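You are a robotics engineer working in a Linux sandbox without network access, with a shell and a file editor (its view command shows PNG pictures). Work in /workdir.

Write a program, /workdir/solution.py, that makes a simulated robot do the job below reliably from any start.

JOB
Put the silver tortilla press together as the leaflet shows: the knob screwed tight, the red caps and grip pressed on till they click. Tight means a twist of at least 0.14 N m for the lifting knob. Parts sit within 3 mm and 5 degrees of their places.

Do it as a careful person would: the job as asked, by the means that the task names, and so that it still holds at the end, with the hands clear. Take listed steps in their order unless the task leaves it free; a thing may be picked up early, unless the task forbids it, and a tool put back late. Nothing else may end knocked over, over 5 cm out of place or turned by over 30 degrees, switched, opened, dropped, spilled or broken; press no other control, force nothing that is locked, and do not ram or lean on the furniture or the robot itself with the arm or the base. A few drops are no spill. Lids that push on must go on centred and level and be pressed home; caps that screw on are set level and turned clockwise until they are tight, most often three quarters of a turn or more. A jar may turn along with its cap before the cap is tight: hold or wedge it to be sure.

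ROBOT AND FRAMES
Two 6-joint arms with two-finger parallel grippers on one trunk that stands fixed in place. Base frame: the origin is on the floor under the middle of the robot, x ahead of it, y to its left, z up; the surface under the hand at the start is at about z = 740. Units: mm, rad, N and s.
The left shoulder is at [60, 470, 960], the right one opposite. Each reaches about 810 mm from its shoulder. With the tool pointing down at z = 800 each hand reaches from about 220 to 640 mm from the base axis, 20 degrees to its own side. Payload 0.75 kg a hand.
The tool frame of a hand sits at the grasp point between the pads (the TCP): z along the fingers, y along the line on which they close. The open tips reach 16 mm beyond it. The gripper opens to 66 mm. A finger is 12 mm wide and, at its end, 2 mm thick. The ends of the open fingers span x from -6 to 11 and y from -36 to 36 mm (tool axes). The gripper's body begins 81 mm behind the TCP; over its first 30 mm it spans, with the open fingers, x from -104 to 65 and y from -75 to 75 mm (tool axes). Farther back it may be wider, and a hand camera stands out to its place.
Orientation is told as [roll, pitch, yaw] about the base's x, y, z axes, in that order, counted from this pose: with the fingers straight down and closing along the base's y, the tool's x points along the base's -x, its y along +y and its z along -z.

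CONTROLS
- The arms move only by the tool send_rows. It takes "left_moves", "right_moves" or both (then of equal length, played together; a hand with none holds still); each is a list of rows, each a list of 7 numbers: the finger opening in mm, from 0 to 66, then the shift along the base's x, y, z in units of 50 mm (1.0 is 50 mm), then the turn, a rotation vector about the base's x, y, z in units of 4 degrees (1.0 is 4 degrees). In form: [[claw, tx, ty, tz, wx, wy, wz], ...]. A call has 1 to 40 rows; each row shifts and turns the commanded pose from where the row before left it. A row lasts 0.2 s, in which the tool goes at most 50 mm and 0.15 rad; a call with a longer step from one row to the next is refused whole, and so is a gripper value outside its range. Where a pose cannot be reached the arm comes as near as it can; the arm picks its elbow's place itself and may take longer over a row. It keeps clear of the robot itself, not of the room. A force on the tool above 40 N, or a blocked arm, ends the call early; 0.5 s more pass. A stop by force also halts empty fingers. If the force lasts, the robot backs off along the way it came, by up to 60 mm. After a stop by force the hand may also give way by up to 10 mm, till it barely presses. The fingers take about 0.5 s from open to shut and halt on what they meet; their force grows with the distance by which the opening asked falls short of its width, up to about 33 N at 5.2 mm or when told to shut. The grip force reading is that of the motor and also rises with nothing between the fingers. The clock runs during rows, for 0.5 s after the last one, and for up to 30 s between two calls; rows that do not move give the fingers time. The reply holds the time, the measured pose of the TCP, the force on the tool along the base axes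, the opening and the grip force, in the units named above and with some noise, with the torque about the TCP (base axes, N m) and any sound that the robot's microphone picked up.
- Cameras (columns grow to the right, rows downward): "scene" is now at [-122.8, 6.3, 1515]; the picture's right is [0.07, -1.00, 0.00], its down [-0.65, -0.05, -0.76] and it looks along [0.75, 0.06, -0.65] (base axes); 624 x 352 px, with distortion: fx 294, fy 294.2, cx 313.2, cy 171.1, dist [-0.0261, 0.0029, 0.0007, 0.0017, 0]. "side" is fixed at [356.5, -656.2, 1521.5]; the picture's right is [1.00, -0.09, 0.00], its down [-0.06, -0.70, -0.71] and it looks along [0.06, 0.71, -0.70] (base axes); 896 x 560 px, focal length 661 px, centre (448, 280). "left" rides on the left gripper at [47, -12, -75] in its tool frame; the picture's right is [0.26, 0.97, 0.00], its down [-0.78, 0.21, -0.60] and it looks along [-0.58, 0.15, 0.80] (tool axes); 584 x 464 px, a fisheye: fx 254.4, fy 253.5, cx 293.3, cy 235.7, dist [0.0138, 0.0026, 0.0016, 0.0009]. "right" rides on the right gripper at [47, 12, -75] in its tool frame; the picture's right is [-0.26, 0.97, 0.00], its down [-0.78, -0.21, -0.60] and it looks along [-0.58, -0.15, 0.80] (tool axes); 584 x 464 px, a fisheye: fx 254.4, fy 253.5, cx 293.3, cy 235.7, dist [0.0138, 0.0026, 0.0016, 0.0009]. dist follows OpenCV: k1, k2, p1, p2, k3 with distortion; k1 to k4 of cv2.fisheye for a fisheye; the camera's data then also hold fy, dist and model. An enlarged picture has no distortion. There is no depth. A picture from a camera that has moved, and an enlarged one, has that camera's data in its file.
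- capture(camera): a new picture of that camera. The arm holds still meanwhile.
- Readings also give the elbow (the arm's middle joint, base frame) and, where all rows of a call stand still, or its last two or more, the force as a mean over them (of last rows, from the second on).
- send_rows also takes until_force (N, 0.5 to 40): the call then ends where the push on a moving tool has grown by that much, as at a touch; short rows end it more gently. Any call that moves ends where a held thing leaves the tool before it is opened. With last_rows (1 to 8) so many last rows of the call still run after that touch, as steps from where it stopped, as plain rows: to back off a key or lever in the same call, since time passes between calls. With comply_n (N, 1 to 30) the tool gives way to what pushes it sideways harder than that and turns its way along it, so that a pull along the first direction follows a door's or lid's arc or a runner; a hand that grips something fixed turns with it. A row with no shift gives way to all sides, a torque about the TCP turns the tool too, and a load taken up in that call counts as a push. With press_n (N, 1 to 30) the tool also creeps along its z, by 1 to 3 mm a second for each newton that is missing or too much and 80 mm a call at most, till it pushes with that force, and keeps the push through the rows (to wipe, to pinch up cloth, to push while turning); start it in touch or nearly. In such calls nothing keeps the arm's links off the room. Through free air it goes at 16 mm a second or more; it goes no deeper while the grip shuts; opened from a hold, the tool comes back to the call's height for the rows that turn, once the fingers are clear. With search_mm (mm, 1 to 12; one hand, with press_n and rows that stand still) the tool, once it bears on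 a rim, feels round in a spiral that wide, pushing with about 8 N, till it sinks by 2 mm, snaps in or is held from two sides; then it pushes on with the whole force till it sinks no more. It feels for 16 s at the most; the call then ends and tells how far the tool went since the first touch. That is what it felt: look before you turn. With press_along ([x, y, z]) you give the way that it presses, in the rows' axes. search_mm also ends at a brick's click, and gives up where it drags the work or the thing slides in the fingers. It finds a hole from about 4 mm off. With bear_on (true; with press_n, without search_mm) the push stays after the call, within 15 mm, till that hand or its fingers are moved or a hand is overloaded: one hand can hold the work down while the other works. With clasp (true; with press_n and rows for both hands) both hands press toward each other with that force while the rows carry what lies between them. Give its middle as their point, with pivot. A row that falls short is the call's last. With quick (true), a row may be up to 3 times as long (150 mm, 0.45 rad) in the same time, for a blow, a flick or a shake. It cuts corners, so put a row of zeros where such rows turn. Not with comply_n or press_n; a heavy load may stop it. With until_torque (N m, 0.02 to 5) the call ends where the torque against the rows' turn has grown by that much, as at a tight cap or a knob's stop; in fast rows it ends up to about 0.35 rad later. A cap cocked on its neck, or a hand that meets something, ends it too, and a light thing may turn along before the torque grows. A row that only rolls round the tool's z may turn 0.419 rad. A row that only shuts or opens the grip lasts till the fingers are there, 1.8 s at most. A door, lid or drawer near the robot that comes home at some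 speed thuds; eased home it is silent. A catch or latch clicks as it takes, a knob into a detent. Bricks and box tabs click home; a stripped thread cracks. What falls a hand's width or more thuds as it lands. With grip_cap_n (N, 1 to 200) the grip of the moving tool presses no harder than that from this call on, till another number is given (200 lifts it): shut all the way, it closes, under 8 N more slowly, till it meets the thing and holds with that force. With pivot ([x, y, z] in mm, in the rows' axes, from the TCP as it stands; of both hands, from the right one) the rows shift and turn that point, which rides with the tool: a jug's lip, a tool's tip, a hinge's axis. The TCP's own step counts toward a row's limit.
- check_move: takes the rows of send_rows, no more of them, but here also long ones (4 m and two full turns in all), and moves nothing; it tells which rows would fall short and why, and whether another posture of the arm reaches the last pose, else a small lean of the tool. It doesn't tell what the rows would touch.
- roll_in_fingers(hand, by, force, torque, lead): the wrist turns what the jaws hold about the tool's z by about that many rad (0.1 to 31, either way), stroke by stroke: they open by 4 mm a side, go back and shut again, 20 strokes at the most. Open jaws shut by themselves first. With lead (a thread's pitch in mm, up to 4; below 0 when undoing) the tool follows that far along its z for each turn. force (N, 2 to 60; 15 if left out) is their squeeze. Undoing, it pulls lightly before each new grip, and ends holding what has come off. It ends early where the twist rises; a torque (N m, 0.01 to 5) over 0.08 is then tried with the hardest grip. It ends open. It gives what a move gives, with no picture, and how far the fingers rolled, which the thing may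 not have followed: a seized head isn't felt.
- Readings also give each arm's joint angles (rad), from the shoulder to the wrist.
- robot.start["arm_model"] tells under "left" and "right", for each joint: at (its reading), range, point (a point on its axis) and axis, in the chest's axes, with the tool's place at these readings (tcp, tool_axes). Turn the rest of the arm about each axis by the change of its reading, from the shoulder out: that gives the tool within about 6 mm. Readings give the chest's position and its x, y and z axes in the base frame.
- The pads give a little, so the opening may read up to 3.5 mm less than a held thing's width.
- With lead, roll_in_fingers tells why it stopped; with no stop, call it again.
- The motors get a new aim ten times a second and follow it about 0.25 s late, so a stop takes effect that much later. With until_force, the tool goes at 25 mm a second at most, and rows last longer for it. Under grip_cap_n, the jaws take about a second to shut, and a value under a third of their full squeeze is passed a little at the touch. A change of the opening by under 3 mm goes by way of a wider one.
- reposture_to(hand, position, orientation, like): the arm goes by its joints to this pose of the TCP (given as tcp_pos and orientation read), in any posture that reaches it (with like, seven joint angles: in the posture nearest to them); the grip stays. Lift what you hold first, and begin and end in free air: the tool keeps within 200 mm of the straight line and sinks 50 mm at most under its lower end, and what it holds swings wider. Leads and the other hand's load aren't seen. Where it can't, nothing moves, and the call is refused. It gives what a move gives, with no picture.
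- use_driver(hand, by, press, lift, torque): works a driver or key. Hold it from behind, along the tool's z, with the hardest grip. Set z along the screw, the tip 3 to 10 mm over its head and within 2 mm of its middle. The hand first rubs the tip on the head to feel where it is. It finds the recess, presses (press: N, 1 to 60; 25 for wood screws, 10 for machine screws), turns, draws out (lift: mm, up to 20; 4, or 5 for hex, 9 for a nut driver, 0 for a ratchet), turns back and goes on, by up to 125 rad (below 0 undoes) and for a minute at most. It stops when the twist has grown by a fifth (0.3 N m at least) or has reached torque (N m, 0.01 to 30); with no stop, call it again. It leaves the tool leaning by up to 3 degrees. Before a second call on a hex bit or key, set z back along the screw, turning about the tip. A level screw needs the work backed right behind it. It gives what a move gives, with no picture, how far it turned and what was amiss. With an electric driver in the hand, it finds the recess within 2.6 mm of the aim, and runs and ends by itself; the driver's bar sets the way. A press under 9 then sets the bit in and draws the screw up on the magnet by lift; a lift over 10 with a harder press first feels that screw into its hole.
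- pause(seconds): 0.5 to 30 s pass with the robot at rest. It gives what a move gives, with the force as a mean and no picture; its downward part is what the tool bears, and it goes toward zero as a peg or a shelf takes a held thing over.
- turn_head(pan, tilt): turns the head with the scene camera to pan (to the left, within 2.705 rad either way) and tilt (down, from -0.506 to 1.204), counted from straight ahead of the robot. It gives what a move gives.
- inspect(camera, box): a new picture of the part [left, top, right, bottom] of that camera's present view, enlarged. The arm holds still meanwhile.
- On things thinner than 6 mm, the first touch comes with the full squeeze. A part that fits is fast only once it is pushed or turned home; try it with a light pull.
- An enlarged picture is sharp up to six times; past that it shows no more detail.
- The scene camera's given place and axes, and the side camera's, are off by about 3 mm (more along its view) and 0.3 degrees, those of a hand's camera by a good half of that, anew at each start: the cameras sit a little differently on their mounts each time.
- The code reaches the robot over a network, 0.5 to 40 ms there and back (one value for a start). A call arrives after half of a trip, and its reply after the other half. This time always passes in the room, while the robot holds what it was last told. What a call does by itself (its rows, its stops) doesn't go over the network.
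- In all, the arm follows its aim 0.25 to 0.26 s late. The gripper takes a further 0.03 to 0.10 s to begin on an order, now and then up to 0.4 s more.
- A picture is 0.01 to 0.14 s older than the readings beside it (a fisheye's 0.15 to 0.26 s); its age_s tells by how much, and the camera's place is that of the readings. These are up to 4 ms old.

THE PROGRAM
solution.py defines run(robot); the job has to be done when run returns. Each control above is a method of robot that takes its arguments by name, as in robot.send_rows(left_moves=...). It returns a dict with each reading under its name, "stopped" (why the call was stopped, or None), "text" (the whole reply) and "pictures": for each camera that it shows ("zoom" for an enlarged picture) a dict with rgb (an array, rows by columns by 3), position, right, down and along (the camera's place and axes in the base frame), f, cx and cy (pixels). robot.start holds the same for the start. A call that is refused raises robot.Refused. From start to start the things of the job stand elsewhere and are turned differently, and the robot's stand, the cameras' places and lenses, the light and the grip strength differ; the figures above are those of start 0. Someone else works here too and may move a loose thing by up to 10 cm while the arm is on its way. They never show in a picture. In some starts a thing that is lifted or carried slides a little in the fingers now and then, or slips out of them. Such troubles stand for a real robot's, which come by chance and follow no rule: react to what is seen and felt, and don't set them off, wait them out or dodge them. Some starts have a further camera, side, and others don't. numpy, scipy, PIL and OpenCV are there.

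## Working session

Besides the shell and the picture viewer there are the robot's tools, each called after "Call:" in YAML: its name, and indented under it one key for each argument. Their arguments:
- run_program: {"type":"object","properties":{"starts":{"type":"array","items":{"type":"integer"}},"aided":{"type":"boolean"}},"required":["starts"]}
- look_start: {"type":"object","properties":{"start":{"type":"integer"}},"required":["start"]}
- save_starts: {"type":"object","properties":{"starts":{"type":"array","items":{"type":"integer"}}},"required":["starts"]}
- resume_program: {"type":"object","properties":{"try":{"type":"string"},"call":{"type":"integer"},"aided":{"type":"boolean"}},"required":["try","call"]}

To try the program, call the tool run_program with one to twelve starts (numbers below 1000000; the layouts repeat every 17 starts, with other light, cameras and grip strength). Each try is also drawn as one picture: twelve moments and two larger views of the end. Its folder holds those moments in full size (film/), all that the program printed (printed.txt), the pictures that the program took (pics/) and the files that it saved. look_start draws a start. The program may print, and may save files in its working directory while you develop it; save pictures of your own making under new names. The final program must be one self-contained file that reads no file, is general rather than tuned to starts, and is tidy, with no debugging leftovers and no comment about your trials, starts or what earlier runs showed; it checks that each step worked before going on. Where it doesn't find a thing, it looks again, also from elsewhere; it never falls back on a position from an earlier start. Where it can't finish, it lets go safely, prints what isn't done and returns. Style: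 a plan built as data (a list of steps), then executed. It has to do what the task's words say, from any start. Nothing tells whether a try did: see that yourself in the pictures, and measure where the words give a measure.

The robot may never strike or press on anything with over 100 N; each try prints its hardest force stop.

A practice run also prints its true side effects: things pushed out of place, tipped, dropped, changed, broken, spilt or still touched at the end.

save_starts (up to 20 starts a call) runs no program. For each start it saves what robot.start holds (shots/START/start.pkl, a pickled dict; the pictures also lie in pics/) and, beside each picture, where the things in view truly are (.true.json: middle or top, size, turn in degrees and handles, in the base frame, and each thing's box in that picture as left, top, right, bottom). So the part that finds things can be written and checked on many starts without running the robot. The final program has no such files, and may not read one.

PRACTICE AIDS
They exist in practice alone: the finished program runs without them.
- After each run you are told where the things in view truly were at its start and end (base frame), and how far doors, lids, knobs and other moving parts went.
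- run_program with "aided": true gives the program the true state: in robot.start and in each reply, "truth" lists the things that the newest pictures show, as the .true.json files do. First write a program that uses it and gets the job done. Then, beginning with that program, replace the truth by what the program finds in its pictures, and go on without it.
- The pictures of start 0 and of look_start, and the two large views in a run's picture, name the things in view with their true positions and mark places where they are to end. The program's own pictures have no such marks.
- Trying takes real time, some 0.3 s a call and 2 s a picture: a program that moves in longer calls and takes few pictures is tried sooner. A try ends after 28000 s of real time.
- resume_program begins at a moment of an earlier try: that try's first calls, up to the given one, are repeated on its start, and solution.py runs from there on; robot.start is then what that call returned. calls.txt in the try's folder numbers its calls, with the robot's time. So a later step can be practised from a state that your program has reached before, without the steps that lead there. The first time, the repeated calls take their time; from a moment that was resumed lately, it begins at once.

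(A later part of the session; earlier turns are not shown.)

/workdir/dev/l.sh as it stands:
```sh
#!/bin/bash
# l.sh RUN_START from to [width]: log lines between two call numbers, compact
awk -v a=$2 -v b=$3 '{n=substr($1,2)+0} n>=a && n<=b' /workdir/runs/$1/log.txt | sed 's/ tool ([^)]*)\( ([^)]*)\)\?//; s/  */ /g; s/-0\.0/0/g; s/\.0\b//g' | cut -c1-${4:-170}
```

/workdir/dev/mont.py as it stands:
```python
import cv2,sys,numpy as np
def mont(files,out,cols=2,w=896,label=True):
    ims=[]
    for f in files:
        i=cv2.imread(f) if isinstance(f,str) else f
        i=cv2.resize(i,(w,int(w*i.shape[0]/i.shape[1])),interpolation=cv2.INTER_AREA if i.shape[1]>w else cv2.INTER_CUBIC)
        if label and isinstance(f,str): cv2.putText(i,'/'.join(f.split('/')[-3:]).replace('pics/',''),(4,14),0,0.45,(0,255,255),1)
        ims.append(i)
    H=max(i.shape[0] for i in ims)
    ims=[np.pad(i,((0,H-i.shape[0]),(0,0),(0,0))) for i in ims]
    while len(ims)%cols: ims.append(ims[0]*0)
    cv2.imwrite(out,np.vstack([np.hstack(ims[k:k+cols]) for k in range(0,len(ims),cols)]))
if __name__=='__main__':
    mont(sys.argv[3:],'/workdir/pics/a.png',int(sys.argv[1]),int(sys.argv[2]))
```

```bash
cd /workdir && cat src/k_plan.py; cat dev/hook.py
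```

```text
HEAVY, LIFT_REACH, LAY_REACH = 3.0, 508.0, 545.0


class Hold:
    """A hand's grasp of a part at some pose: the part's turn under it, its cost and the room that the arm takes up."""

    def __init__(self, hand, grasp, turn, opening, cost, spheres):
        self.hand, self.grasp, self.turn, self.opening = hand, grasp, turn, opening
        self.T, self.cost, self.spheres = turn @ grasp.T, cost, spheres
        self.drag = self.helper = None


def cheapest(options):
    return min(options, key=lambda option: option.cost, default=None)


def strain(hand, poses, postures):
    """How awkward the poses are for the arm and for its camera."""
    q, stretch = np.array(postures), max(hand.chain.stretch(T) for T in poses)
    return ((max(0, stretch - 555) / 30) ** 2 + 6 * max(0, 0.55 - q[:, 4].min()) + 3 * max(0, np.abs(q[:, [3, 5]]).max() - 2.5)
            + 0.1 * abs(q[0, 3]) + 0.03 * abs(q[0, 5]) + 2 * max(0, poses[0][2, :3] @ hand.mount[:3, 2] + 0.35))


def best_hold(hand, grasp, kind, T, way, obstacles, play=22.0, roll=0.15, reach=LIFT_REACH, spare=1.0, skew=0):
    """The best turn of a grasp on a part at T, for the hand to come in and to move on by the way; or None.

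    skew: the fingers come in turned by so many degrees, and turn the part as they shut."""
    options, best, opening = [], None, min(66.0, grasp.width + play)
    pinch = pose(None, apply(grasp.T, PINCH))
    turns = np.array([pinch @ turn(a) @ inv(pinch) for a in (skew, -skew)]) if skew else kind.turns
    tools = T @ turns @ grasp.T
    for i in np.flatnonzero((tools[:, 2, 2] < -0.2) & (np.abs(tools[:, 2, 1]) < roll)):
        poses = [tools[i], back(tools[i], 50), shifted(tools[i], way)]
        burden = hand.chain.leverage(tools[i]) * (kind.weight > HEAVY)
        if burden < reach and hand.chain.stretch(tools[i]) < 615:
            postures = [hand.posture(A, spare) for A in poses]
            if all(q is not None for q in postures) and np.ptp(postures, axis=0).max() < 1.2:
                options.append((strain(hand, poses, postures) + grasp.cost + max(0, burden - 490) / 8 * (reach < np.inf), i, postures))
    for cost, i, postures in sorted(options, key=lambda option: option[0]):
        if best is not None and cost + 0.35 > best.cost:
            break
        spheres = [hand.spheres(postures[0], opening)]
        gap = gap_to(spheres[0], obstacles, 6.0)
        if gap > 0.5:
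            spheres += [hand.spheres(q, opening) for q in postures[1:]]
            spheres.append((spheres[0] + spheres[1]) / 2)
            gap = gap_to(np.vstack(spheres[1:]), obstacles, gap)
        if gap > 0.5:
            spheres = np.vstack(spheres)
            cost += 2 / (gap + 1) + (14 - gap_to(spheres[spheres[:, 3] > 14], obstacles, 14.0)) / 7
            if best is None or cost < best.cost:
                best = Hold(hand, grasp, turns[i], opening, cost, spheres)
    return best


def all_holds(hands, grasps, kind, T, way, obstacles, **options):
    """The possible holds by their (hand, grasp)."""
    found = {(hand, grasp): best_hold(hand, grasp, kind, T, way, obstacles, **options) for hand in hands for grasp in grasps}
    return {key: hold for key, hold in found.items() if hold is not None}


def unrolled(kind, T):
    """The same pose of a lying round part, rolled about its axis so that its y axis is level."""
    if not kind.round or abs(T[2, 2]) > 0.9:
        return T
    return pose(tool_frame(T[:3, 2], np.cross(Z, T[:3, 2])), T[:3, 3])


def lift_of(part):
    """How far a part is raised when it is picked up: a standing pin has to clear its socket."""
    return Z * (70 if part.kind is PIN and part.world[2, 2] > 0.9 else 45)


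def drags(hand, part, obstacles):
    """Poses to which a part can be slid, straight and towards the hand's side, shortest first; each with its test."""
    T, beside = part.world, [o for o in obstacles if o[1] is not part.solid]
    toward = unit((hand.chain.shoulder - T[:3, 3]) * (1, 1, 0))
    up = Z * (9 + max(0, hand.room.on_floor(part.middle)[2] - part.points()[:, 2].min()))
    moves = [(far + 0.4 * abs(swerve) + abs(yaw), far, swerve, yaw) for far in range(30, 320, 20)
             for swerve in both_ways(0, 17, 35, 52, 70) for yaw in both_ways(0, 25, 50)]

    def test(end, steps):
        return cache(lambda: all(gap_to(as_spheres(part.points(between(T, end, s)) + up, 7 * min(1, 2 * s)), beside, 1.0) > 0
                                 for s in np.linspace(1, 0, steps, endpoint=False)))

    ends = [(cost / 150, shifted(pose(rot(Z * np.radians(yaw)) @ T[:3, :3], T[:3, 3]), far * turn(swerve)[:3, :3] @ toward), far)
            for cost, far, swerve, yaw in sorted(moves)]
    return [(cost, end, test(end, far // 20 + 2)) for cost, end, far in ends]


def picks_of(hands, part, obstacles):
    """The holds by which a part can be lifted; a heavy one that lies far out is first dragged nearer."""
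    kind, T, way = part.kind, unrolled(part.kind, part.world), lift_of(part)
    part.attach(part.parent, T if part.parent is None else part.T)
    found = all_holds(hands, kind.grasps, kind, T, way, obstacles, reach=np.inf)
    if kind.weight < HEAVY:
        return found or all_holds(hands, kind.grasps, kind, T, way, obstacles, play=11.0, spare=0.4)
    beside = [o for o in obstacles if o[1] is not part.solid]
    options = {hand: drags(hand, part, obstacles) for hand in {hand for hand, _ in found}}
    for (hand, grasp), hold in list(found.items()):
        if hand.chain.leverage(T @ hold.T) <= LIFT_REACH:
            hold.cost += max(0, hand.chain.leverage(T @ hold.T) - 490) / 8
        else:
            for cost, end, free in options[hand]:
                if hand.chain.leverage(end @ hold.T) < LIFT_REACH - 15 and free() \
                        and all(best_hold(hand, grasp, kind, between(T, end, s), way, beside, reach=np.inf) for s in (1, 0.5)):
                    hold.cost, hold.drag = hold.cost + 1 + cost, end
                    break
            else:
                del found[hand, grasp]
    return found


def slides_of(hands, part, obstacles):
    """Holds that cannot lift a part but slide it to where it can be grasped well."""
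    kind, T, room = part.kind, part.world, hands[0].room
    beside = [o for o in obstacles if o[1] is not part.solid]

    def slides(hand, holds, reach):
        for cost, end, free in drags(hand, part, obstacles) if holds else []:
            if room.inward(end[:3, 3]) > 30 and min(hand.chain.stretch(end @ g.T) for g in kind.grasps) < 555 and free() \
                    and all_holds([hand], kind.grasps, kind, end, lift_of(part), beside + [(inv(end), kind.solid)], reach=reach):
                found = {key: hold for key, hold in holds.items() if best_hold(*key, kind, end, 0 * Z, beside, roll=0.3, reach=np.inf)}
                for hold in found.values():
                    hold.cost, hold.drag = hold.cost + cost, end
                if found:
                    return found
        return {}

    for skew in (0, 14, 26):
        holds = {hand: all_holds([hand], kind.hauls, kind, T, 0 * Z, obstacles, play=22 + skew / 2, roll=0.3, reach=np.inf,
                                 spare=0.5, skew=skew) for hand in hands}
        for reach in (LIFT_REACH + 20, np.inf):
            found = {key: hold for hand in hands for key, hold in slides(hand, holds[hand], reach).items()}
            if found:
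                return found
    return {}


def outside(zone, kind, T, margin=8.0):
    """Whether a part at T leaves the zone free; hands reach over low parts, but not over a standing grip."""
    points = apply(T, kind.points)
    return apart(zone, points[::3]) > margin + 85 * (points[:, 2].max() > 810)


def rests(room, part, hands, zone, count):
    """Free resting poses for a part outside a zone, at so many places that lie well for all of the hands."""
    kind, obstacles, found, taken = part.kind, room.obstacles(part), [], []
    places = room.places(20.0)
    cost = sum((np.linalg.norm((places - h.chain.shoulder)[:, :2], axis=1) - 400) ** 2 for h in hands) \
        + 30 * np.linalg.norm(places - part.middle, axis=1)
    ring = as_spheres(np.zeros((1, 3)), 17 if kind.solid.radius > 60 else 30)
    for place in places[np.argsort(cost)]:
        if all(norm(place - other) > 55 for other in taken) and apart(zone, [place]) > 15 \
                and gap_to(ring + (*(place + Z * (ring[0, 3] + 1)), 0), obstacles, 1.0) > 0:
            for stand in kind.stands(30, [tilt for tilt in kind.tilts if tilt < 180 or part.world[2, 2] < -0.9]):
                T = unrolled(kind, shifted(stand, place))
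                points = part.points(T) * (1, 1, 0) + Z * (place[2] + ring[0, 3] + 1)
                if (place[2] == TABLE or room.inward(points).min() > 14) and outside(zone, kind, T, 24) \
                        and gap_to(as_spheres(points, ring[0, 3]), obstacles, 1.0) > 0:
                    found.append(T)
                    taken = [p for p in taken if p is not place] + [place]
            if len(taken) == count:
                break
    return found


def next_hop(room, part, picks, goals, zone):
    """The pick, the resting pose and the hold there that bring a part nearest to being picked by one of the goal holds.

    Its last rest lies outside the zone. Without goals, any rest outside the zone will do."""
    kind, obstacles = part.kind, room.obstacles(part, *(h.tool for hand, _ in picks for h in (hand, hand.other)))
    first = cheapest(picks.values()).hand
    both = (first, first.other)
    places = [T for hands in (both[:1], both[1:], both) for T in rests(room, part, hands, zone, 4 * len(hands))]
    last = len(places)

    @cache
    def hold(i, key):
        return best_hold(*key, kind, places[i], 45 * Z, obstacles + [(inv(places[i]), kind.solid)])

    def toll(i):
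        """Lying round parts may roll."""
        return 4 * (kind.round and abs(places[i][2, 2]) < 0.9) + norm(places[i][:3, 3] - part.middle) / 600

    value = {key: goal.cost for key, goal in goals.items()}
    for level in range(3):
        onward = {i: [hold(i, key).cost + value[key] for key in value if hold(i, key)] if goals else [0]
                  for i in range(len(places) if level else last)}
        onward = {i: min(costs) + toll(i) for i, costs in onward.items() if costs}
        ways = [(picks[key].cost + hold(i, key).cost + cost, i, key) for i, cost in onward.items() for key in picks if hold(i, key)]
        if ways:
            _, i, key = min(ways, key=lambda way: way[0])
            return picks[key], places[i], hold(i, key)
        for key in [(hand, grasp) for hand in both for grasp in kind.grasps if (hand, grasp) not in value]:
            costs = [hold(i, key).cost + cost + 3 for i, cost in onward.items() if hold(i, key)]
            value.update({key: min(costs)} if costs else {})
        places += rests(room, part, both, [], 5) if zone and level == 0 else []


class Seat:
    """Where a part belongs, as a pose on the part of another seat, with z pointing the way out.

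    play: how far the seated part can shift and turn about its tip. mouth: how far out it first meets the other part.
    hover: from how far out it comes in. slants: those of the grasps that can put it there, each with a cost.
    backed: the grasps with which the other hand can hold the part that it goes on.
    spot and views: what the other hand's camera watches, and from where."""

    def __init__(self, kind, on, T, play, hover, mouth, slants=None, tip=(0, 0, 0), backed=(), spot=None, views=(Z,)):
        self.kind, self.on, self.T, self.play, self.tip = kind, on, T, play, np.array(tip, float)
        self.hover, self.mouth, self.backed, self.views = hover, mouth, backed, np.array(views)
        self.grasps = {g: slants[g.slant] if slants else 0 for g in kind.grasps if not g.cost and (not slants or g.slant in slants)}
        self.on_base = T if on is None else on.on_base @ T
        self.spot = apply(self.on_base, self.tip + mouth * Z) if spot is None else np.array(spot, float)


def pin_seat(y, z):
    return Seat(PIN, BASE_SEAT, pose(rot(Y * -np.pi / 2), (35.8, y, z)), (1.5, 1.5, 3, 0.03, 0.03, 0), 80, 60, {-48: 4, -60: 0.7, -75: 0},
                views=[vec(-0.2, k, 0.9) for k in (1, -1)])


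def cap_seat(pin):
    return Seat(CAP, pin, pose(rot(X * np.pi), 11.3 * Z), (0.5, 0.5, 3, 0.01, 0.01, 0), 36, 11.5, {a: max(abs(a) - 40, 0) / 8 for a in SLANTS[:7]},
                backed=PIN.grasps[:11])


BASE_SEAT = Seat(BASE, None, np.eye(4), None, 0, 0)
LOWER_SEAT = Seat(LOWER, BASE_SEAT, pose(None, DISC_Z * Z), (1.5, 1.5, 0.4, 0.004, 0.004, 0.05), 55, 5, spot=(0, 0, 30))
UPPER_SEAT = Seat(UPPER, BASE_SEAT, pose(None, (0, -0.4, 31.6)), (1, 1.4, 0.6, 0.005, 0.005, 0.03), 58, 24,
                  tip=(0, 110.4, 11.7), views=[vec(k * 0.4, 0.4, 1) for k in (1, -1)])
HINGE_PIN = pin_seat(FORK, HINGE_Z)
HINGE_CAP = cap_seat(HINGE_PIN)
KNOB_SEAT = Seat(KNOB, UPPER_SEAT, pose(None, STUD), (0.5, 0.5, 4, 0.01, 0.01, 0), 34, 11.9, {0: 0})
LEVER_SEAT = Seat(LEVER, BASE_SEAT, pose(rot(X * -0.01), (0, -FORK, PIVOT_Z)), (0.4, 2, 0.3, 0.008, 0.02, 0.03), 55, 24,
                  views=[vec(k * 0.7, -0.1, 1) for k in (1, -1)])
PIVOT_PIN = pin_seat(-FORK, PIVOT_Z)
PIVOT_CAP = cap_seat(PIVOT_PIN)
GRIP_SEAT = Seat(GRIP, LEVER_SEAT, pose(rot(X * -np.pi / 2), 164.5 * Y), (0.5, 0.5, 3, 0.01, 0.01, 0), 55, 35.5,
                 backed=[g for y in (115, 80) for g in flat_grasps(vec(0, y, -1), X, 13.8, LEANS)[::2]])
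SEATS = [BASE_SEAT, LOWER_SEAT, UPPER_SEAT, HINGE_PIN, HINGE_CAP, KNOB_SEAT, LEVER_SEAT, PIVOT_PIN, PIVOT_CAP, GRIP_SEAT]


def seat_holds(hands, seat, base, obstacles, spare=1.0):
    """The holds that put a part into its seat when the base stands at that pose, the press built up to there."""
    obstacles = obstacles + [(inv(base @ s.on_base), s.kind.solid) for s in SEATS[:SEATS.index(seat) + 1]]
    T, options = base @ seat.on_base, dict(play=15.0, roll=0.9, reach=LAY_REACH + 15 * (1 - spare), spare=spare)
    found = all_holds(hands, seat.grasps, seat.kind, T, seat.hover * T[:3, 2], obstacles, **options)
    for hold in found.values():
        hold.cost += seat.grasps[hold.grasp]
    if seat.backed and found:
        others, T = {hand.other for hand, _ in found}, base @ seat.on.on_base
        helpers = all_holds(others, seat.backed, seat.on.kind, T, 0 * Z, obstacles, **options)
        for key, hold in list(found.items()):
            hold.helper = next((h for h in sorted(helpers.values(), key=lambda h: h.cost)
                                if h.hand is not hold.hand and gap_between(h.spheres, hold.spheres) > 22), None)
            if hold.helper is None:
                del found[key]
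            else:
                hold.cost += hold.helper.cost
    return found


def lookout(hand, point, sides, busy, nearest=85):
    """A free pose from which the hand's camera sees a point, from one of the sides and past the busy spheres; or None."""
    obstacles, options, best = hand.room.obstacles(hand.tool, hand.other.tool), [], (np.inf, None)
    for side in (rot(Z * a) @ X for a in np.arange(18) * np.pi / 9):
        for R in (tool_frame(lean(tilt, side), np.cross(Z, side)) @ rot(Z * k * np.pi / 2) for tilt in (15, 35, 55) for k in range(4)):
            for distance in nearest + vec(0, 45, 90):
                T = pose(R, point - distance * R[:, 2])
                eye = apply(T, hand.mount[:3, 3])
                options.append((3 * (1 - (unit(sides) @ unit(eye - point)).max()) + distance / 200, T, eye))
    for cost, T, eye in sorted(options, key=lambda option: option[0]):
        q = hand.posture(T, 1.0) if cost < best[0] else None
        sight = np.c_[np.linspace(eye, point + 40 * unit(eye - point), 10), np.linspace(0, 10, 10)]
        if q is not None and gap_between(sight, busy) > 0:
            spheres, cost = hand.spheres(q, 66), cost + 0.3 * strain(hand, [T], [q])
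            if cost < best[0] and gap_between(spheres, busy) > 40 and gap_to(spheres, obstacles) > 25:
                best = cost, T
    return best[1]
import io, os, pickle, sys, time, traceback
np.set_printoptions(precision=1, suppress=True, linewidth=200)
DEV = dict(calls=0, clock=0.0, truth={}, shots=0, t0=time.time(), job=None)
os.makedirs('ov', exist_ok=True)
def log(*a):
    with open('log.txt', 'a') as f: print(f"[{DEV['calls']} {DEV['clock']:.0f}/{time.time() - DEV['t0']:.0f}]", *a, file=f)
def fm(v, n=1): return '(' + ' '.join(f'{x:.{n}f}' for x in np.ravel(v)) + ')'
def six(T): return fm(np.r_[T[:3, 3], np.degrees(rotvec(T[:3, :3]))])
def where(T):
    tilt = np.degrees(np.arccos(np.clip(T[2, 2], -1, 1))); a = T[:3, 2] if 45 < tilt < 135 else T[:3, 0]
    return f'({T[0,3]:.0f},{T[1,3]:.0f},{T[2,3]:.0f} y{np.degrees(np.arctan2(a[1], a[0])):.0f} t{tilt:.0f})'
class Counted:
    def __init__(s, r): s.r, s.start, s.Refused = r, r.start, r.Refused
    def __getattr__(s, name):
        def call(**k):
            DEV['calls'] += 1
            if time.time() - DEV['t0'] > MOST_TIME: raise KeyboardInterrupt
            r = getattr(s.r, name)(**k)
            DEV['clock'] = r.get('clock', DEV['clock'])
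            if r.get('truth'): DEV['truth'] = r['truth']
            if r.get('stopped') or r.get('heard') or 'out of reach' in r['text']:
                log('  !', name, 'stopped:', r.get('stopped'), 'heard:', r.get('heard'), 'OOR' * ('out of reach' in r['text']))
            with open('calls.pk', 'ab') as f:
                pickle.dump((DEV['calls'], name, k, {a: b for a, b in r.items() if a not in ('pictures', 'arm_model')}), f)
            return r
        return call
def shared():
    d = {}
    for n, v in list(globals().items()):
        if isinstance(v, (type, Kind, Seat, Solid)) and not n.startswith('_'): d[n] = v
        if isinstance(v, Kind):
            d[n + '.solid'] = v.solid
            d.update({f'{n}.g{i}': g for i, g in enumerate(list(v.grasps) + list(v.hauls))})
    return {n: v for n, v in d.items() if not isinstance(v, type) or v.__module__ == Job.__module__}
def dumps(job):
    ids = {id(v): n for n, v in shared().items()}; ids[id(DEV['job'].robot)] = 'robot'
    class P(pickle.Pickler):
        def persistent_id(s, o): return 'none' if isinstance(o, View) else ids.get(id(o))
        def reducer_override(s, o):
            if type(o).__module__ == Job.__module__ and not isinstance(o, type): return object.__new__, (type(o),), o.__dict__
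            return NotImplemented
    for h in DEV['job'].hands: h.reply = {k: v for k, v in h.reply.items() if k not in ('pictures', 'arm_model')}
    b = io.BytesIO(); P(b).dump(job)
    return b.getvalue()
def save_state(job, i):
    pickle.dump((i, dumps(job)), open(f"st_{DEV['calls']}.pkl", 'wb'))
def load_state(robot, blob):
    d = dict(shared(), robot=robot, none=None)
    class U(pickle.Unpickler):
        def persistent_load(s, n): return d[n]
    job = U(io.BytesIO(blob)).load()
    j = job if isinstance(job, Job) else job[0]
    j.head.tiles = []
    for p in j.room.parts: p.__dict__.setdefault('missed', [])
    for h in j.hands: h.__dict__.setdefault('lens', np.eye(4))
    for t in j.room.fixed + [s for h in j.hands for s in h.shapes()]: t.solid.cones = [c if len(c) == 5 else (*c, 50.0) for c in t.solid.cones]
    return job
def overlay(shots, bodies, blockers):
    ims = []
    for view, camera in shots:
        im = cv2.resize(view.rgb[..., ::-1], None, fx=2, fy=2, interpolation=cv2.INTER_CUBIC)
        for b in bodies:
            q = visible_edges(view, camera, b, list(bodies) + blockers)[0]
            for u, v in view.pixels(q) * 2 + 0.5: cv2.circle(im, (int(u * 4), int(v * 4)), 4, (0, 255, 0) if b.parent is None or isinstance(b.parent, Part) else (0, 255, 255), -1, 8, 2)
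        ims.append(im)
    DEV['shots'] += 1
    cv2.imwrite(f"ov/{DEV['calls']:04d}.jpg", np.hstack(ims), [cv2.IMWRITE_JPEG_QUALITY, 80])
_align = align
def align(shots, hands, parts, span, floor):
    room = hands[0].room
    bodies = [p for p in room.parts if any(p.root is q.root for q in parts)]
    rel = [[inv(h.now) @ p.world for p in parts] for h in hands]
    blob = dumps((DEV['job'], [({k: x for k, x in v.__dict__.items() if k != 'levels'}, c) for v, c in shots], hands, parts, span))
    quality = _align(shots, hands, parts, span, floor); ok = quality >= floor
    if not ok or len(hands) > 1 and span > NEAR or any(p.kind is LEVER for p in parts) or min(p.score / p.kind.score for p in parts) < 0.8:
        open(f"lk_{DEV['calls']}_{span:.0f}.pk", 'wb').write(blob)
    moved = ' '.join(fm(apply(inv(hands[0].now) @ p.world, p.solid.centre) - apply(r, p.solid.centre)) for p, r in zip(parts, rel[0]))
    log('   look', ''.join(h.side[0] for h in hands), f'{span:.0f}', 'ok' if ok else 'FAIL', ' '.join(f'{p.name[:5]}:{p.score:.2f}/{p.count:.0f}' for p in bodies), moved,
        'tool', ' '.join(six(h.tool.T) for h in hands), *(['held', six(h.held.T @ h.grasp.T)] for h in hands[:1] if h.held is not None and False),
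        ''.join(' slip' + six(h.held.T @ h.grasp.T) for h in hands if h.held is not None))
    overlay(shots, bodies, hands[0].shapes() + hands[0].other.shapes())
    return quality
def traced(owner, name, before=None, after=None):
    old = owner[name] if isinstance(owner, dict) else getattr(owner, name)
    def new(*a, **k):
        if before: log(before(*a, **k))
        r = old(*a, **k)
        if after: log(after(*a, **k))
        return r
    owner.__setitem__(name, new) if isinstance(owner, dict) else setattr(owner, name, new)
G = globals()
traced(G, 'take', lambda h, p, hold: f' take {h.side} {p.name} {where(p.world)} s{hold.grasp.slant} c{hold.cost:.1f}',
       lambda h, p, hold: f'  pinched w{h.width:.1f} off {six(inv(p.world @ hold.T) @ h.now)}')
traced(G, 'put', lambda h, T: f' put {where(T)}')
traced(G, 'draw', lambda h, poses, f: f' draw to {where(poses[-1])}', lambda h, poses, f: f'  drawn {where(h.held.world)}')
traced(G, 'haul_base', lambda j, h, d: f' haul e{h.end} raised {h.raised} w{np.abs(h.wring).max():.0f} to {where(h.poses[-1])}', lambda j, h, d: f'  hauled {where(j.base.T)}')
traced(Job, 'survey', None, lambda j: ' survey ' + ' '.join(f'{p.name[:5]}{where(p.world)}' for p in [j.base] + j.loose()) + f' drift {fm(j.room.drift)}')
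traced(Fitting, 'steer', None, lambda s, p, *a, **k: f'  steer {fm(p)} -> {fm(s.error())}')
traced(Fitting, 'push', None, lambda s, p, *a, **k: f'  push {fm(p)} -> {fm(s.error())}')
traced(Fitting, 'look', None, lambda s, *a: f'    error {fm(s.error())} mid {fm(s.error(s.part.solid.centre))} base {where(s.job.base.T)}')
traced(Fitting, 'squeeze', None, lambda s, f, **k: f'  squeeze {f} -> {fm(s.error())} {s.job.room.latched}')
traced(Fitting, 'leave', None, lambda s: '  left; misfits ' + ' '.join(f'{p.name[:5]}{fm(misfit(p))}' for p in s.job.room.parts if p.seat not in (None, BASE_SEAT) and isinstance(p.parent, Part)))
traced(G, 'straighten', lambda h, p, hold: f' straighten {h.side} {p.name} s{hold.grasp.slant} c{hold.cost:.1f}')
traced(G, 'rummage', None, lambda s, l, b: f'    lever y {l.parent.T[1, 3] + FORK:.1f} yaw {np.degrees(rotvec(l.parent.T[:3, :3])[2]):.1f}')
traced(Job, 'look_over', None, lambda j, *a: '  over; misfits ' + ' '.join(f'{p.name[:5]}{fm(misfit(p))}' for p in j.room.parts if p.seat not in (None, BASE_SEAT)))
traced(Hand, 'roll', None, lambda h, a, *b, **k: f'  roll {a:.2f} -> {h.q[5] * h.chain.sign:.2f} twist {h.twist:.2f} w{h.width:.1f}')
_recover = Job.recover
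def recover(job):
    e = sys.exc_info()
    if e[1]:
        log('TROUBLE', e[1], '@', ' '.join(f.name for f in traceback.extract_tb(e[2])[1:] if f.name != 'new'))
        if not isinstance(e[1], (Trouble, job.robot.Refused)): log(traceback.format_exc())
        open(f"tr_{DEV['calls']}.pk", 'wb').write(dumps(job))
        print(f"[{DEV['calls']}]", str(e[1])[:80]); DEV['troubles'] = DEV.get('troubles', 0) + 1
        if DEV['troubles'] > MOST_TROUBLES: raise KeyboardInterrupt
    _recover(job)
Job.recover = recover
MOST_TROUBLES, LAST_STEP, MOST_TIME = 6, 99, 4200
def run(robot):
    robot = Counted(robot)
    first, job = (STATE[0], load_state(robot, STATE[1])) if 'STATE' in G else (0, Job(robot))
    DEV['job'] = job
    try:
        for i, (name, step, seat) in list(enumerate(PLAN))[first:LAST_STEP + 1]:
            log('STEP', i, name); save_state(job, i)
            reason = carry_through(job, step, seat, fresh=i == 0)
            if reason is not None:
                return print('FAILED', name, reason)
        save_state(job, i + 1)
        job.recover()
        print('DONE', f"real {time.time() - DEV['t0']:.0f}")
    except KeyboardInterrupt: print('gave up at', name)
    except Exception: log(traceback.format_exc()); print('CRASH', traceback.format_exc()[-120:])
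```

```bash
cd /workdir && cat dev/ld.py dev/s.sh dev/t20.py; ls runs/045_start55 runs/045_start55/pics | head -60; cat runs/045_start55/log.txt | head
```

```text
"""helpers: load(run, call) -> job from a saved state"""
import sys,os
_argv=sys.argv; sys.argv=sys.argv[:1]
os.environ['OMP_NUM_THREADS']='1'
for m in 'geom cam solid fit kin arm parts kinds room hand find look plan haul job steps'.split():
    exec(compile(open(f'/workdir/src/k_{m}.py').read(),f'/workdir/src/k_{m}.py','exec'))
os.makedirs('/tmp/w',exist_ok=True); os.chdir('/tmp/w'); exec(open('/workdir/dev/hook.py').read()); sys.argv=_argv
def calls(run):
    f=open(f'/workdir/runs/{run}/calls.pk','rb'); out={}
    while True:
        try: n,*r=pickle.load(f); out[n]=r
        except EOFError: return out
def load(run,call): return load_state(None,pickle.load(open(f'/workdir/runs/{run}/st_{call}.pkl','rb'))[1])
import json
def picture(run,name):
    d=json.load(open(f'/workdir/runs/{run}/pics/{name}.json')); d['rgb']=cv2.imread(f'/workdir/runs/{run}/pics/{name}.png')[...,::-1].copy(); return d
def draw_on(view,bodies,blockers=(),camera=None,k=1.0):
    im=cv2.resize(view.rgb[...,::-1],None,fx=k,fy=k)
    for b in bodies:
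        for u,v in view.pixels(visible_edges(view,camera or Frame(view.T),b,list(blockers))[0])*k+(k-1)/2: cv2.circle(im,(int(u*4),int(v*4)),4,(0,255,0),-1,8,2)
    return im
def look_state(run,name):
    job,shots,hands,parts,span=load_state(None,open(f'/workdir/runs/{run}/{name}.pk','rb').read()); DEV['job']=job; out=[]
    for d,c in shots:
        v=object.__new__(View); v.__dict__.update(d); v.levels={}; out.append((v,c))
    return job,out,hands,parts,span
def crop_on(view,camera,bodies,blockers,point,half=60,k=5):
    im=draw_on(view,bodies,blockers,camera,k); u,v=(view.pixels(apply(inv(camera.world),point))*k).astype(int); h=half*k
    return cv2.copyMakeBorder(im,h,h,h,h,0)[v:v+2*h,u:u+2*h]
#!/bin/bash
# s.sh RUN_startS a b : very compact log on one line
dev/l.sh $1 $2 $3 ${4:-130} | grep -v -E 'look [lr]+ 3 ok' | cut -d' ' -f1,3- | sed 's/ base ([^)]*)//; s/:\([0-9.]*\)\/[0-9]*/\1/g; s/\[//; s/ -> />/' | tr '\n' ';'; echo
exec(open('/workdir/dev/ld.py').read())
run='044_start48'
job=load_state(None,open(f'/workdir/runs/{run}/tr_664.pk','rb').read()); DEV['job']=job
room=job.room; lever=room.parts[3]
for h in job.hands: h.held=None
R=rot(Z*np.radians(150))@rot(X*np.radians(-1.4))
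lever.attach(None,pose(R,(340,293,751)))
v=job.head.view(picture(run,'729_zoom'))
print(v.f, room.drift)
b=examine(v,room,lever,lever.T)
print(b.score,b.count,where(b.T), b.T[:3,3])
g=Frame(lever.T,solid=LEVER.solid)
cv2.imwrite('/workdir/pics/a.png',np.vstack([draw_on(v,[g],k=1.5),draw_on(v,[b],k=1.5)]))
cam=Frame(v.T); scale=v.f[0]/norm(lever.middle-v.T[:3,3]); print('scale',scale)
ims=[]
for reach in (4,2,1.5,1.0):
  for dy in (-0.5,0,0.5):
    T=lever.T@turn(dy)
    centre = Frame(pose(None, apply(T, LEVER.solid.centre)), (5, 5, 0.7, 0.02, 0.02, 0.15))
    body = Frame(inv(centre.T) @ T, parent=centre, solid=LEVER.solid)
    ms=fit([(v,cam)],[body],[],reach,0.5/scale)
    print(reach,dy,round(body.score,2),body.count,where(body.world),body.world[:3,3])
ims.append(crop_on(v,cam,[body],[],lever.middle,110,4))
ims.append(crop_on(v,cam,[],[],lever.middle,110,4))
cv2.imwrite('/workdir/pics/a.png',np.hstack(ims))
runs/045_start55:
calls.pk
calls.txt
film
film.png
log.txt
ov
pics
printed.txt
solution.py
st_4.pkl
tr_127.pk
tr_191.pk
tr_253.pk
tr_313.pk
tr_373.pk
tr_433.pk
tr_62.pk

runs/045_start55/pics:
000_left.json
000_left.png
000_right.json
000_right.png
000_scene.json
000_scene.png
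000_side.json
000_side.png
002_left.json
002_left.png
004_right.json
004_right.png
009_scene.json
009_scene.png
010_zoom.json
010_zoom.png
011_zoom.json
011_zoom.png
012_zoom.json
012_zoom.png
013_zoom.json
013_zoom.png
014_zoom.json
014_zoom.png
015_zoom.json
015_zoom.png
016_zoom.json
016_zoom.png
017_zoom.json
017_zoom.png
018_zoom.json
018_zoom.png
019_zoom.json
019_zoom.png
020_zoom.json
020_zoom.png
021_zoom.json
021_zoom.png
024_scene.json
024_scene.png
[4 2/4] STEP 0 set the base where both hands reach it
[62 193/808] TROUBLE the upper plate is nowhere to be seen @ survey
[127 370/1250] TROUBLE the upper plate is nowhere to be seen @ survey
[191 574/1762] TROUBLE the upper plate is nowhere to be seen @ survey
[253 735/2088] TROUBLE the upper plate is nowhere to be seen @ survey
[313 876/2336] TROUBLE the upper plate is nowhere to be seen @ survey
[373 1026/2647] TROUBLE the upper plate is nowhere to be seen @ survey
[433 1181/2915] TROUBLE the upper plate is nowhere to be seen @ survey
```

```bash
cd /workdir && cat src/k_fit.py; sed -n 1,92p src/k_cam.py
```

```text
class Frame:
    """A pose in its parent's frame, which a fit may change within a spread (mm and rad, its own axes)."""

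    def __init__(self, T, spread=None, parent=None, solid=None):
        self.T, self.start, self.parent, self.solid = T.copy(), T.copy(), parent, solid
        self.spread = None if spread is None else np.repeat(spread, 6 // len(spread)).astype(float)
        self.score = self.count = 0.0

    @property
    def world(self):
        return self.T if self.parent is None else self.parent.world @ self.T

    def loose(self):
        above = [] if self.parent is None else self.parent.loose()
        return above + ([] if self.spread is None else [self])

    def moved(self):
        d = inv(self.start) @ self.T
        return np.r_[d[:3, 3], rotvec(d[:3, :3])]


def visible_edges(view, camera, body, blockers):
    """The body's edge points that the view shows: (points, tangents, outward normals, weights) in the camera."""
    eye = camera.world[:3, 3]
    T = body.world
    e = body.solid.outline(apply(inv(T), eye))
    M = inv(camera.world) @ T
    q = apply(M, e[:, :3])
    e = e[(e[:, 9] > 0) & (q[:, 2] > 8) & view.inside(view.pixels(q), 4)]
    if body.solid.tone != 'any':
        e = e[np.abs(e[:, 6:9]).sum(1) + (e[:, 9] > 0.99) > 0]
    for other in [body] + [b for b in blockers if b is not body]:
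        back = inv(other.world)
        if len(e):
            e = e[~other.solid.hides(apply(back @ T, e[:, :3]), apply(back, eye))]
    return apply(M, e[:, :3]), e[:, 3:6] @ M[:3, :3].T, e[:, 6:9] @ M[:3, :3].T, e[:, 9]


class Match:
    """Picture edges found across the edges of one body in one view."""

    def __init__(self, view, camera, body, blockers, reach):
        self.view, self.camera, self.body = view, camera, body
        q, t, out, self.weight = visible_edges(view, camera, body, blockers)
        self.local = apply(inv(body.world) @ camera.world, q)
        if not len(q):
            return
        self.uv = view.pixels(q)
        along = unit(view.pixels(q + 0.2 * t) - self.uv)
        self.normal = along[:, ::-1] * (1, -1)
        facing = np.sign(((view.pixels(q + 0.2 * out) - self.uv) * self.normal).sum(1))
        self.scale = view.f[0] / np.median(np.linalg.norm(q, axis=1))
        step = max(0.6, reach * self.scale / 9)
        level = int(np.clip(np.log2(step) + 0.3, 0, 3))
        s = np.arange(-24, 25) * step
        image = view.level(level, body.solid.tone)
        centre = self.uv[:, None] + s[:, None] * self.normal[:, None]
        gap = max(1.5, step) * along[:, None]
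        lanes = [view.sample(image, (centre + k * gap) / 2 ** level).reshape(len(q), len(s), -1) for k in (-1, 0, 1)]
        mean = sum(lanes) / 3
        slope = (mean[:, 2:] - mean[:, :-2]) / (2 * step / 2 ** level)
        g = np.linalg.norm(slope, axis=-1)
        crossing = np.linalg.norm(lanes[2] - lanes[0], axis=-1)[:, 1:-1] / (2 * max(1.5, step) / 2 ** level)
        clean = np.maximum(g - 1.2 * crossing, 0)
        if body.solid.tone != 'any':
            clean *= slope[..., 0] * facing[:, None] <= 0
        lo, mid, hi = g[:, :-2], g[:, 1:-1], g[:, 2:]
        peak = (mid > lo) & (mid >= hi)
        clean = clean[:, 1:-1] ** 2
        self.strength = peak * clean / (clean + 16.0)
        self.offset = s[2:-2] + step * np.clip(0.5 * (lo - hi) / np.minimum(lo - 2 * mid + hi, -1e-6), -0.5, 0.5)
        best = np.argsort(-self.strength, axis=1)[:, :10]
        self.strength, self.offset = (np.take_along_axis(a, best, 1) for a in (self.strength, self.offset))

    def gaps(self):
        """The points in the camera, their pixels, and how far from each the picture's edges lie."""
        q = apply(inv(self.camera.world) @ self.body.world, self.local)
        uv = self.view.pixels(q)
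        return q, uv, self.offset - ((uv - self.uv) * self.normal).sum(1)[:, None]

    def pull(self, reach):
        """For each point, the pixels to its likely edge and the trust in them."""
        q, uv, gap = self.gaps()
        sigma = max(reach * self.scale, 0.9)
        a = self.strength * np.exp(-0.5 * (gap / sigma) ** 2)
        total = a.sum(1) + 1e-9
        slope = np.stack([((self.view.pixels(q + 0.05 * e) - uv) * self.normal).sum(1) / 0.05 for e in (X, Y, Z)], 1)
        return (a * gap).sum(1) / total, self.weight * total / (total + 0.25), slope, sigma, a.max(1)

    def rows(self, slope, frames):
        p = apply(self.body.world, self.local)
        slope = slope @ self.camera.world[:3, :3].T
        J = np.zeros((len(p), 6 * len(frames)))
        for sign, chain in ((1, self.body.loose()), (-1, self.camera.loose())):
            for f in chain:
                T, i = f.world, 6 * frames.index(f)
                s = slope @ T[:3, :3]
                J[:, i:i + 6] += sign * np.hstack([s, np.cross(apply(inv(T), p), s)])
        return J


def adjust(matches, frames, reach, sure=False):
    """A few steps of least squares, in which a frame far beyond its spread pulls back no harder. sure: the matches
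    count in full however far off they are."""
    spread = np.concatenate([np.maximum(f.spread, 1e-5) for f in frames] + [[]])
    for _ in range(4 if frames else 0):
        moved = np.concatenate([f.moved() for f in frames])
        prior = spread ** -2.0 / np.where(spread > 1e-4, np.maximum(np.abs(moved) / (1.5 * spread), 1), 1)
        H, g = np.diag(prior), -prior * moved
        for m in matches:
            gap, trust, slope, sigma, _ = m.pull(reach)
            J = m.rows(slope, frames)
            w = trust / (2.0 * (min(sigma, 3.0) if sure else sigma)) ** 2
            H += (J.T * w) @ J
            g += (J.T * w) @ gap
        for f, d in zip(frames, (1.0 if sure else 1.3) * np.linalg.solve(H, g).reshape(-1, 6)):
            f.T = f.T @ pose(rot(d[3:]), d[:3])


def loose_frames(shots, bodies):
    return list(dict.fromkeys(f for x in list(bodies) + [c for _, c in shots] for f in x.loose()))


def fit(shots, bodies, blockers=(), reach=6.0, finest=0.25):
    """Moves the loose frames till the bodies' edges lie on those of the (view, camera) shots; scores each body."""
    blockers = list(bodies) + list(blockers)
    while True:
        matches = [m for m in (Match(v, c, b, blockers, reach) for v, c in shots for b in bodies) if len(m.local)]
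        adjust(matches, loose_frames(shots, bodies), reach)
        if reach <= finest:
            break
        reach = max(reach * 0.55, finest)
    for m in matches:
        m.count, m.hits = m.weight.sum(), m.weight @ m.pull(1.3 * reach)[4]
    for b in bodies:
        b.count = sum(m.count for m in matches if m.body is b)
        b.score = sum(m.hits for m in matches if m.body is b) / (b.count + 3)
    return matches


def sweep_scores(view, camera, body, blockers, shifts, level, most=160):
    """How well the body's edges lie on the picture's for each of its shifts in the room."""
    q, t, out, weight = (a[::len(a) // most + 1] for a in visible_edges(view, camera, body, blockers))
    if len(q) < 8:
        return np.zeros(len(shifts))
    uv = view.pixels(q)
    normal = (view.pixels(q + 0.2 * t) - uv)[:, ::-1] * (1, -1)
    normal *= np.where(((view.pixels(q + 0.2 * out) - uv) * normal).sum(1) < 0, -1, 1)[:, None]
    way = np.rint(np.arctan2(normal[:, 1], normal[:, 0]) * 8 / np.pi).astype(int) % 16
    maps = view.edge_maps(level, body.solid.tone)
    uv = np.rint(view.pixels(q + (shifts @ camera.world[:3, :3])[:, None]) / 2 ** level).astype(int)
    u, v = np.clip(uv[..., 0], 0, maps.shape[2] - 1), np.clip(uv[..., 1], 0, maps.shape[1] - 1)
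    return maps[way, v, u] @ weight / (weight.sum() + 3)


def grid(u, v, span, step):
    a = np.arange(-int(span / step + 0.5), int(span / step + 0.5) + 1) * step
    return (a[:, None, None] * u + a[None, :, None] * v).reshape(-1, 3)


def swung(body, w):
    """A stand-in for the body, turned about its parent by a rotation vector."""
    pivot = body.parent.world
    return Frame(pose(rot(w) @ pivot[:3, :3], pivot[:3, 3]) @ body.T, solid=body.solid)


def seek(view, camera, body, blockers, span, turns):
    """Looks for the body within span mm of its pose, and swung by one of the turns; gives the best match.

    One that the camera's own hand carries can only have slid between the pads."""
    eye, pivot, carried = Frame(camera.world), body.parent.world, camera.parent in body.loose()
    sight = apply(body.world, body.solid.centre) - eye.T[:3, 3]
    scale = view.f[0] / max(norm(sight), 40)
    level = int(np.clip(np.log2(min(span / 10, body.solid.radius / 7) * scale) + 0.3, 0, 2))
    step = 1.4 * 2 ** level / scale
    if carried:
        shifts = grid(pivot[:3, 0], pivot[:3, 2] / 2, span, step / 1.5)
    else:
        deep = min(span / 2, 0.07 * norm(sight))
        depths = range(-2, 3) if span > 2.5 * deep else range(-1, 2)
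        shifts = np.vstack([grid(*across(unit(sight)), span, step) + k * deep * unit(sight) for k in depths])
    blockers, found, tried, best = [b for b in blockers if b is not body], [], [], None
    for w in turns:
        trial = swung(body, w)
        scores = sweep_scores(view, eye, trial, blockers, shifts, level)
        scores -= 0.02 * (shifts ** 2).sum(1) / span ** 2 + 0.35 * w @ w
        for _ in range(8):
            i = scores.argmax()
            found.append((scores[i], shifted(trial.T, shifts[i])))
            scores[np.linalg.norm(shifts - shifts[i], axis=1) < 2.5 * step] = -1
    for _, T in sorted(found, key=lambda x: -x[0]):
        marks = view.pixels(apply(inv(eye.T) @ T, body.kind.points[::8]))
        if all(np.linalg.norm(marks - other, axis=1).mean() > 1.2 * step * scale for other in tried):
            tried.append(marks)
            loose = Frame(T @ inv(body.T), body.parent.spread) if carried else \
                Frame(pose(None, apply(T, body.solid.centre)), (8.0, 0.06))
            for m in fit([(view, eye)], [Frame(inv(loose.T) @ T, parent=loose, solid=body.solid)], blockers, 1.5 * step, 0.4):
                best = m if best is None or m.body.score > best.body.score else best
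            if len(tried) == 12 or best is not None and best.body.score > 1.05 * body.kind.score:
                break
    return best


def track(shots, bodies, blockers, sought, span):
    """Like fit, from a poorer guess: some bodies are first sought in each picture by itself.

    sought: for each of them, the turns to try in the picture of the hand that carries it, and those for any other."""
    matches, frames = [], loose_frames(shots, bodies)
    for carried in (True, False):
        for view, camera, body in [(v, c, b) for v, c in shots for b in sought if (c.parent in b.loose()) == carried]:
            m = seek(view, camera, body, list(bodies) + list(blockers), 18.0 if carried else span, sought[body][not carried])
            if m is not None and m.body.score > 0.36 and m.count > 15:
                m.strength *= (np.abs(m.gaps()[2]) < 1.8) * min(1, (m.body.score / 0.6) ** 4)
                m.body, m.camera = body, camera
                matches.append(m)
        for reach in (span, span / 2, span / 4, 3.0, 1.5):
            adjust(matches, frames, reach, sure=True)
    return fit(shots, bodies, blockers, 1.6)
class View:
    """A picture with its camera: projects points of the base frame and casts rays."""

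    def __init__(self, pic):
        self.rgb = pic['rgb']
        self.height, self.width = self.rgb.shape[:2]
        u, _, vt = np.linalg.svd(np.column_stack([pic['right'], pic['down'], pic['along']]))
        self.T = pose(u @ vt, pic['position'])
        self.f = vec(pic['f'], pic.get('fy', pic['f']))
        self.c = vec(pic['cx'], pic['cy']) - 0.5
        self.model = pic.get('model') if pic.get('dist') is not None else None
        self.dist = np.array(pic['dist'], float) if self.model else None
        self.levels = {}

    def level(self, n, tone='any'):
        """The picture halved n times, as colours with the dark tones spread or as the strength of one tone."""
        if (n, tone) not in self.levels:
            if n:
                image = cv2.pyrDown(self.level(n - 1, tone))
            elif tone == 'red':
                c = self.level(0)
                image = 1.5 * np.clip(c[..., 0] - np.maximum(c[..., 1], c[..., 2]), 0, 90)
            elif tone == 'dark':
                image = -1.5 * self.level(0).max(-1)
            else:
                image = 16 * np.sqrt(cv2.GaussianBlur(self.rgb.astype(np.float32), (0, 0), 0.8) + 8)
            self.levels[n, tone] = image
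        return self.levels[n, tone]

    def edge_maps(self, n, tone):
        """For sixteen directions of an edge's normal, how much each pixel of a level looks like such an edge."""
        if ('edges', n, tone) not in self.levels:
            image = self.level(n, tone)
            gx, gy = (np.atleast_3d(cv2.Sobel(image, -1, k, 1 - k) / 8) for k in (1, 0))
            slopes = [np.cos(a) * gx + np.sin(a) * gy for a in np.arange(16, dtype=np.float32) * np.float32(np.pi / 8)]
            sizes = [np.linalg.norm(g, axis=-1) for g in slopes[:8]]
            maps = []
            for k, slope in enumerate(slopes):
                clean = np.maximum(sizes[k % 8] - 1.2 * sizes[(k + 4) % 8], 0) ** 2
                clean *= tone == 'any' or slope[..., 0] < 0
                edge = clean / (clean + (25.0 if tone == 'any' else 100.0))
                maps.append(cv2.GaussianBlur(edge, (0, 0), 0.8) - 0.8 * cv2.GaussianBlur(edge, (0, 0), 5))
            self.levels['edges', n, tone] = np.array(maps)
        return self.levels['edges', n, tone]

    def pixels(self, q):
        """Pixels of points given in the camera's frame."""
        if self.model == 'fisheye':
            r = np.hypot(q[..., 0], q[..., 1]) + 1e-9
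            t = np.arctan2(r, q[..., 2])
            k, t2 = self.dist, t * t
            xy = q[..., :2] * (t * (1 + t2 * (k[0] + t2 * (k[1] + t2 * (k[2] + t2 * k[3])))) / r)[..., None]
        else:
            xy = q[..., :2] / np.maximum(q[..., 2:], 1e-3)
            if self.model:
                k1, k2, p1, p2, k3 = self.dist
                x, y = xy[..., 0], xy[..., 1]
                r2 = np.minimum(x * x + y * y, 4.0)
                g = 1 + r2 * (k1 + r2 * (k2 + r2 * k3))
                xy = np.stack([x * g + 2 * p1 * x * y + p2 * (r2 + 2 * x * x),
                               y * g + p1 * (r2 + 2 * y * y) + 2 * p2 * x * y], -1)
        return xy * self.f + self.c

    def project(self, p):
        return self.pixels(apply(inv(self.T), p))

    def rays(self, uv):
        xy = (np.asarray(uv, float) - self.c) / self.f
        if self.model == 'fisheye':
            td = np.linalg.norm(xy, axis=-1, keepdims=True) + 1e-9
            k, t = self.dist, td
            for _ in range(6):
                t2 = t * t
                t = td / (1 + t2 * (k[0] + t2 * (k[1] + t2 * (k[2] + t2 * k[3]))))
            q = np.concatenate([xy / td * np.sin(t), np.cos(t)], -1)
        else:
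            q = np.concatenate([xy, np.ones(xy.shape[:-1] + (1,))], -1)
            for _ in range(6 if self.model else 0):
                q[..., :2] += xy - (self.pixels(q) - self.c) / self.f
        return unit(q) @ self.T[:3, :3].T

    def on_level(self, uv, z):
        d = self.rays(uv)
        return self.T[:3, 3] + d * ((z - self.T[2, 3]) / d[..., 2])[..., None]

    def inside(self, uv, margin=0):
        lit = self.model != 'fisheye' or np.linalg.norm(uv - self.c, axis=-1) < self.width / 2 - 6 - margin
        return lit & (uv >= margin).all(-1) & (uv <= vec(self.width, self.height) - 1 - margin).all(-1)

    def sample(self, image, uv):
        uv = uv.astype(np.float32)
        return cv2.remap(image, uv[..., 0], uv[..., 1], cv2.INTER_LINEAR, borderMode=cv2.BORDER_REPLICATE)
```

```bash
cd /workdir && python dev/mont.py 4 500 runs/045_start55/pics/009_scene.png runs/045_start55/pics/01[0-9]_zoom.png runs/045_start55/pics/02[01]_zoom.png; head -30 runs/045_start55/calls.txt | cut -c1-200
```

```text
1 0.8 s reposture_to
2 0.8 s capture
3 1.6 s reposture_to
4 1.6 s capture
5 4.2 s send_rows
6 7.0 s send_rows
7 8.1 s turn_head
8 8.1 s capture
9 8.2 s inspect
10 8.2 s inspect
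11 8.2 s inspect
12 8.3 s inspect
13 8.3 s inspect
14 8.3 s inspect
15 9.4 s inspect
16 9.8 s inspect
17 10.2 s inspect
18 10.6 s inspect
19 10.9 s inspect
20 11.4 s inspect
21 14.4 s turn_head
22 14.4 s capture
23 14.5 s inspect
24 14.5 s inspect
25 14.6 s inspect
26 14.6 s inspect
27 14.6 s inspect
28 14.6 s inspect
29 18.8 s turn_head
30 18.8 s capture
```

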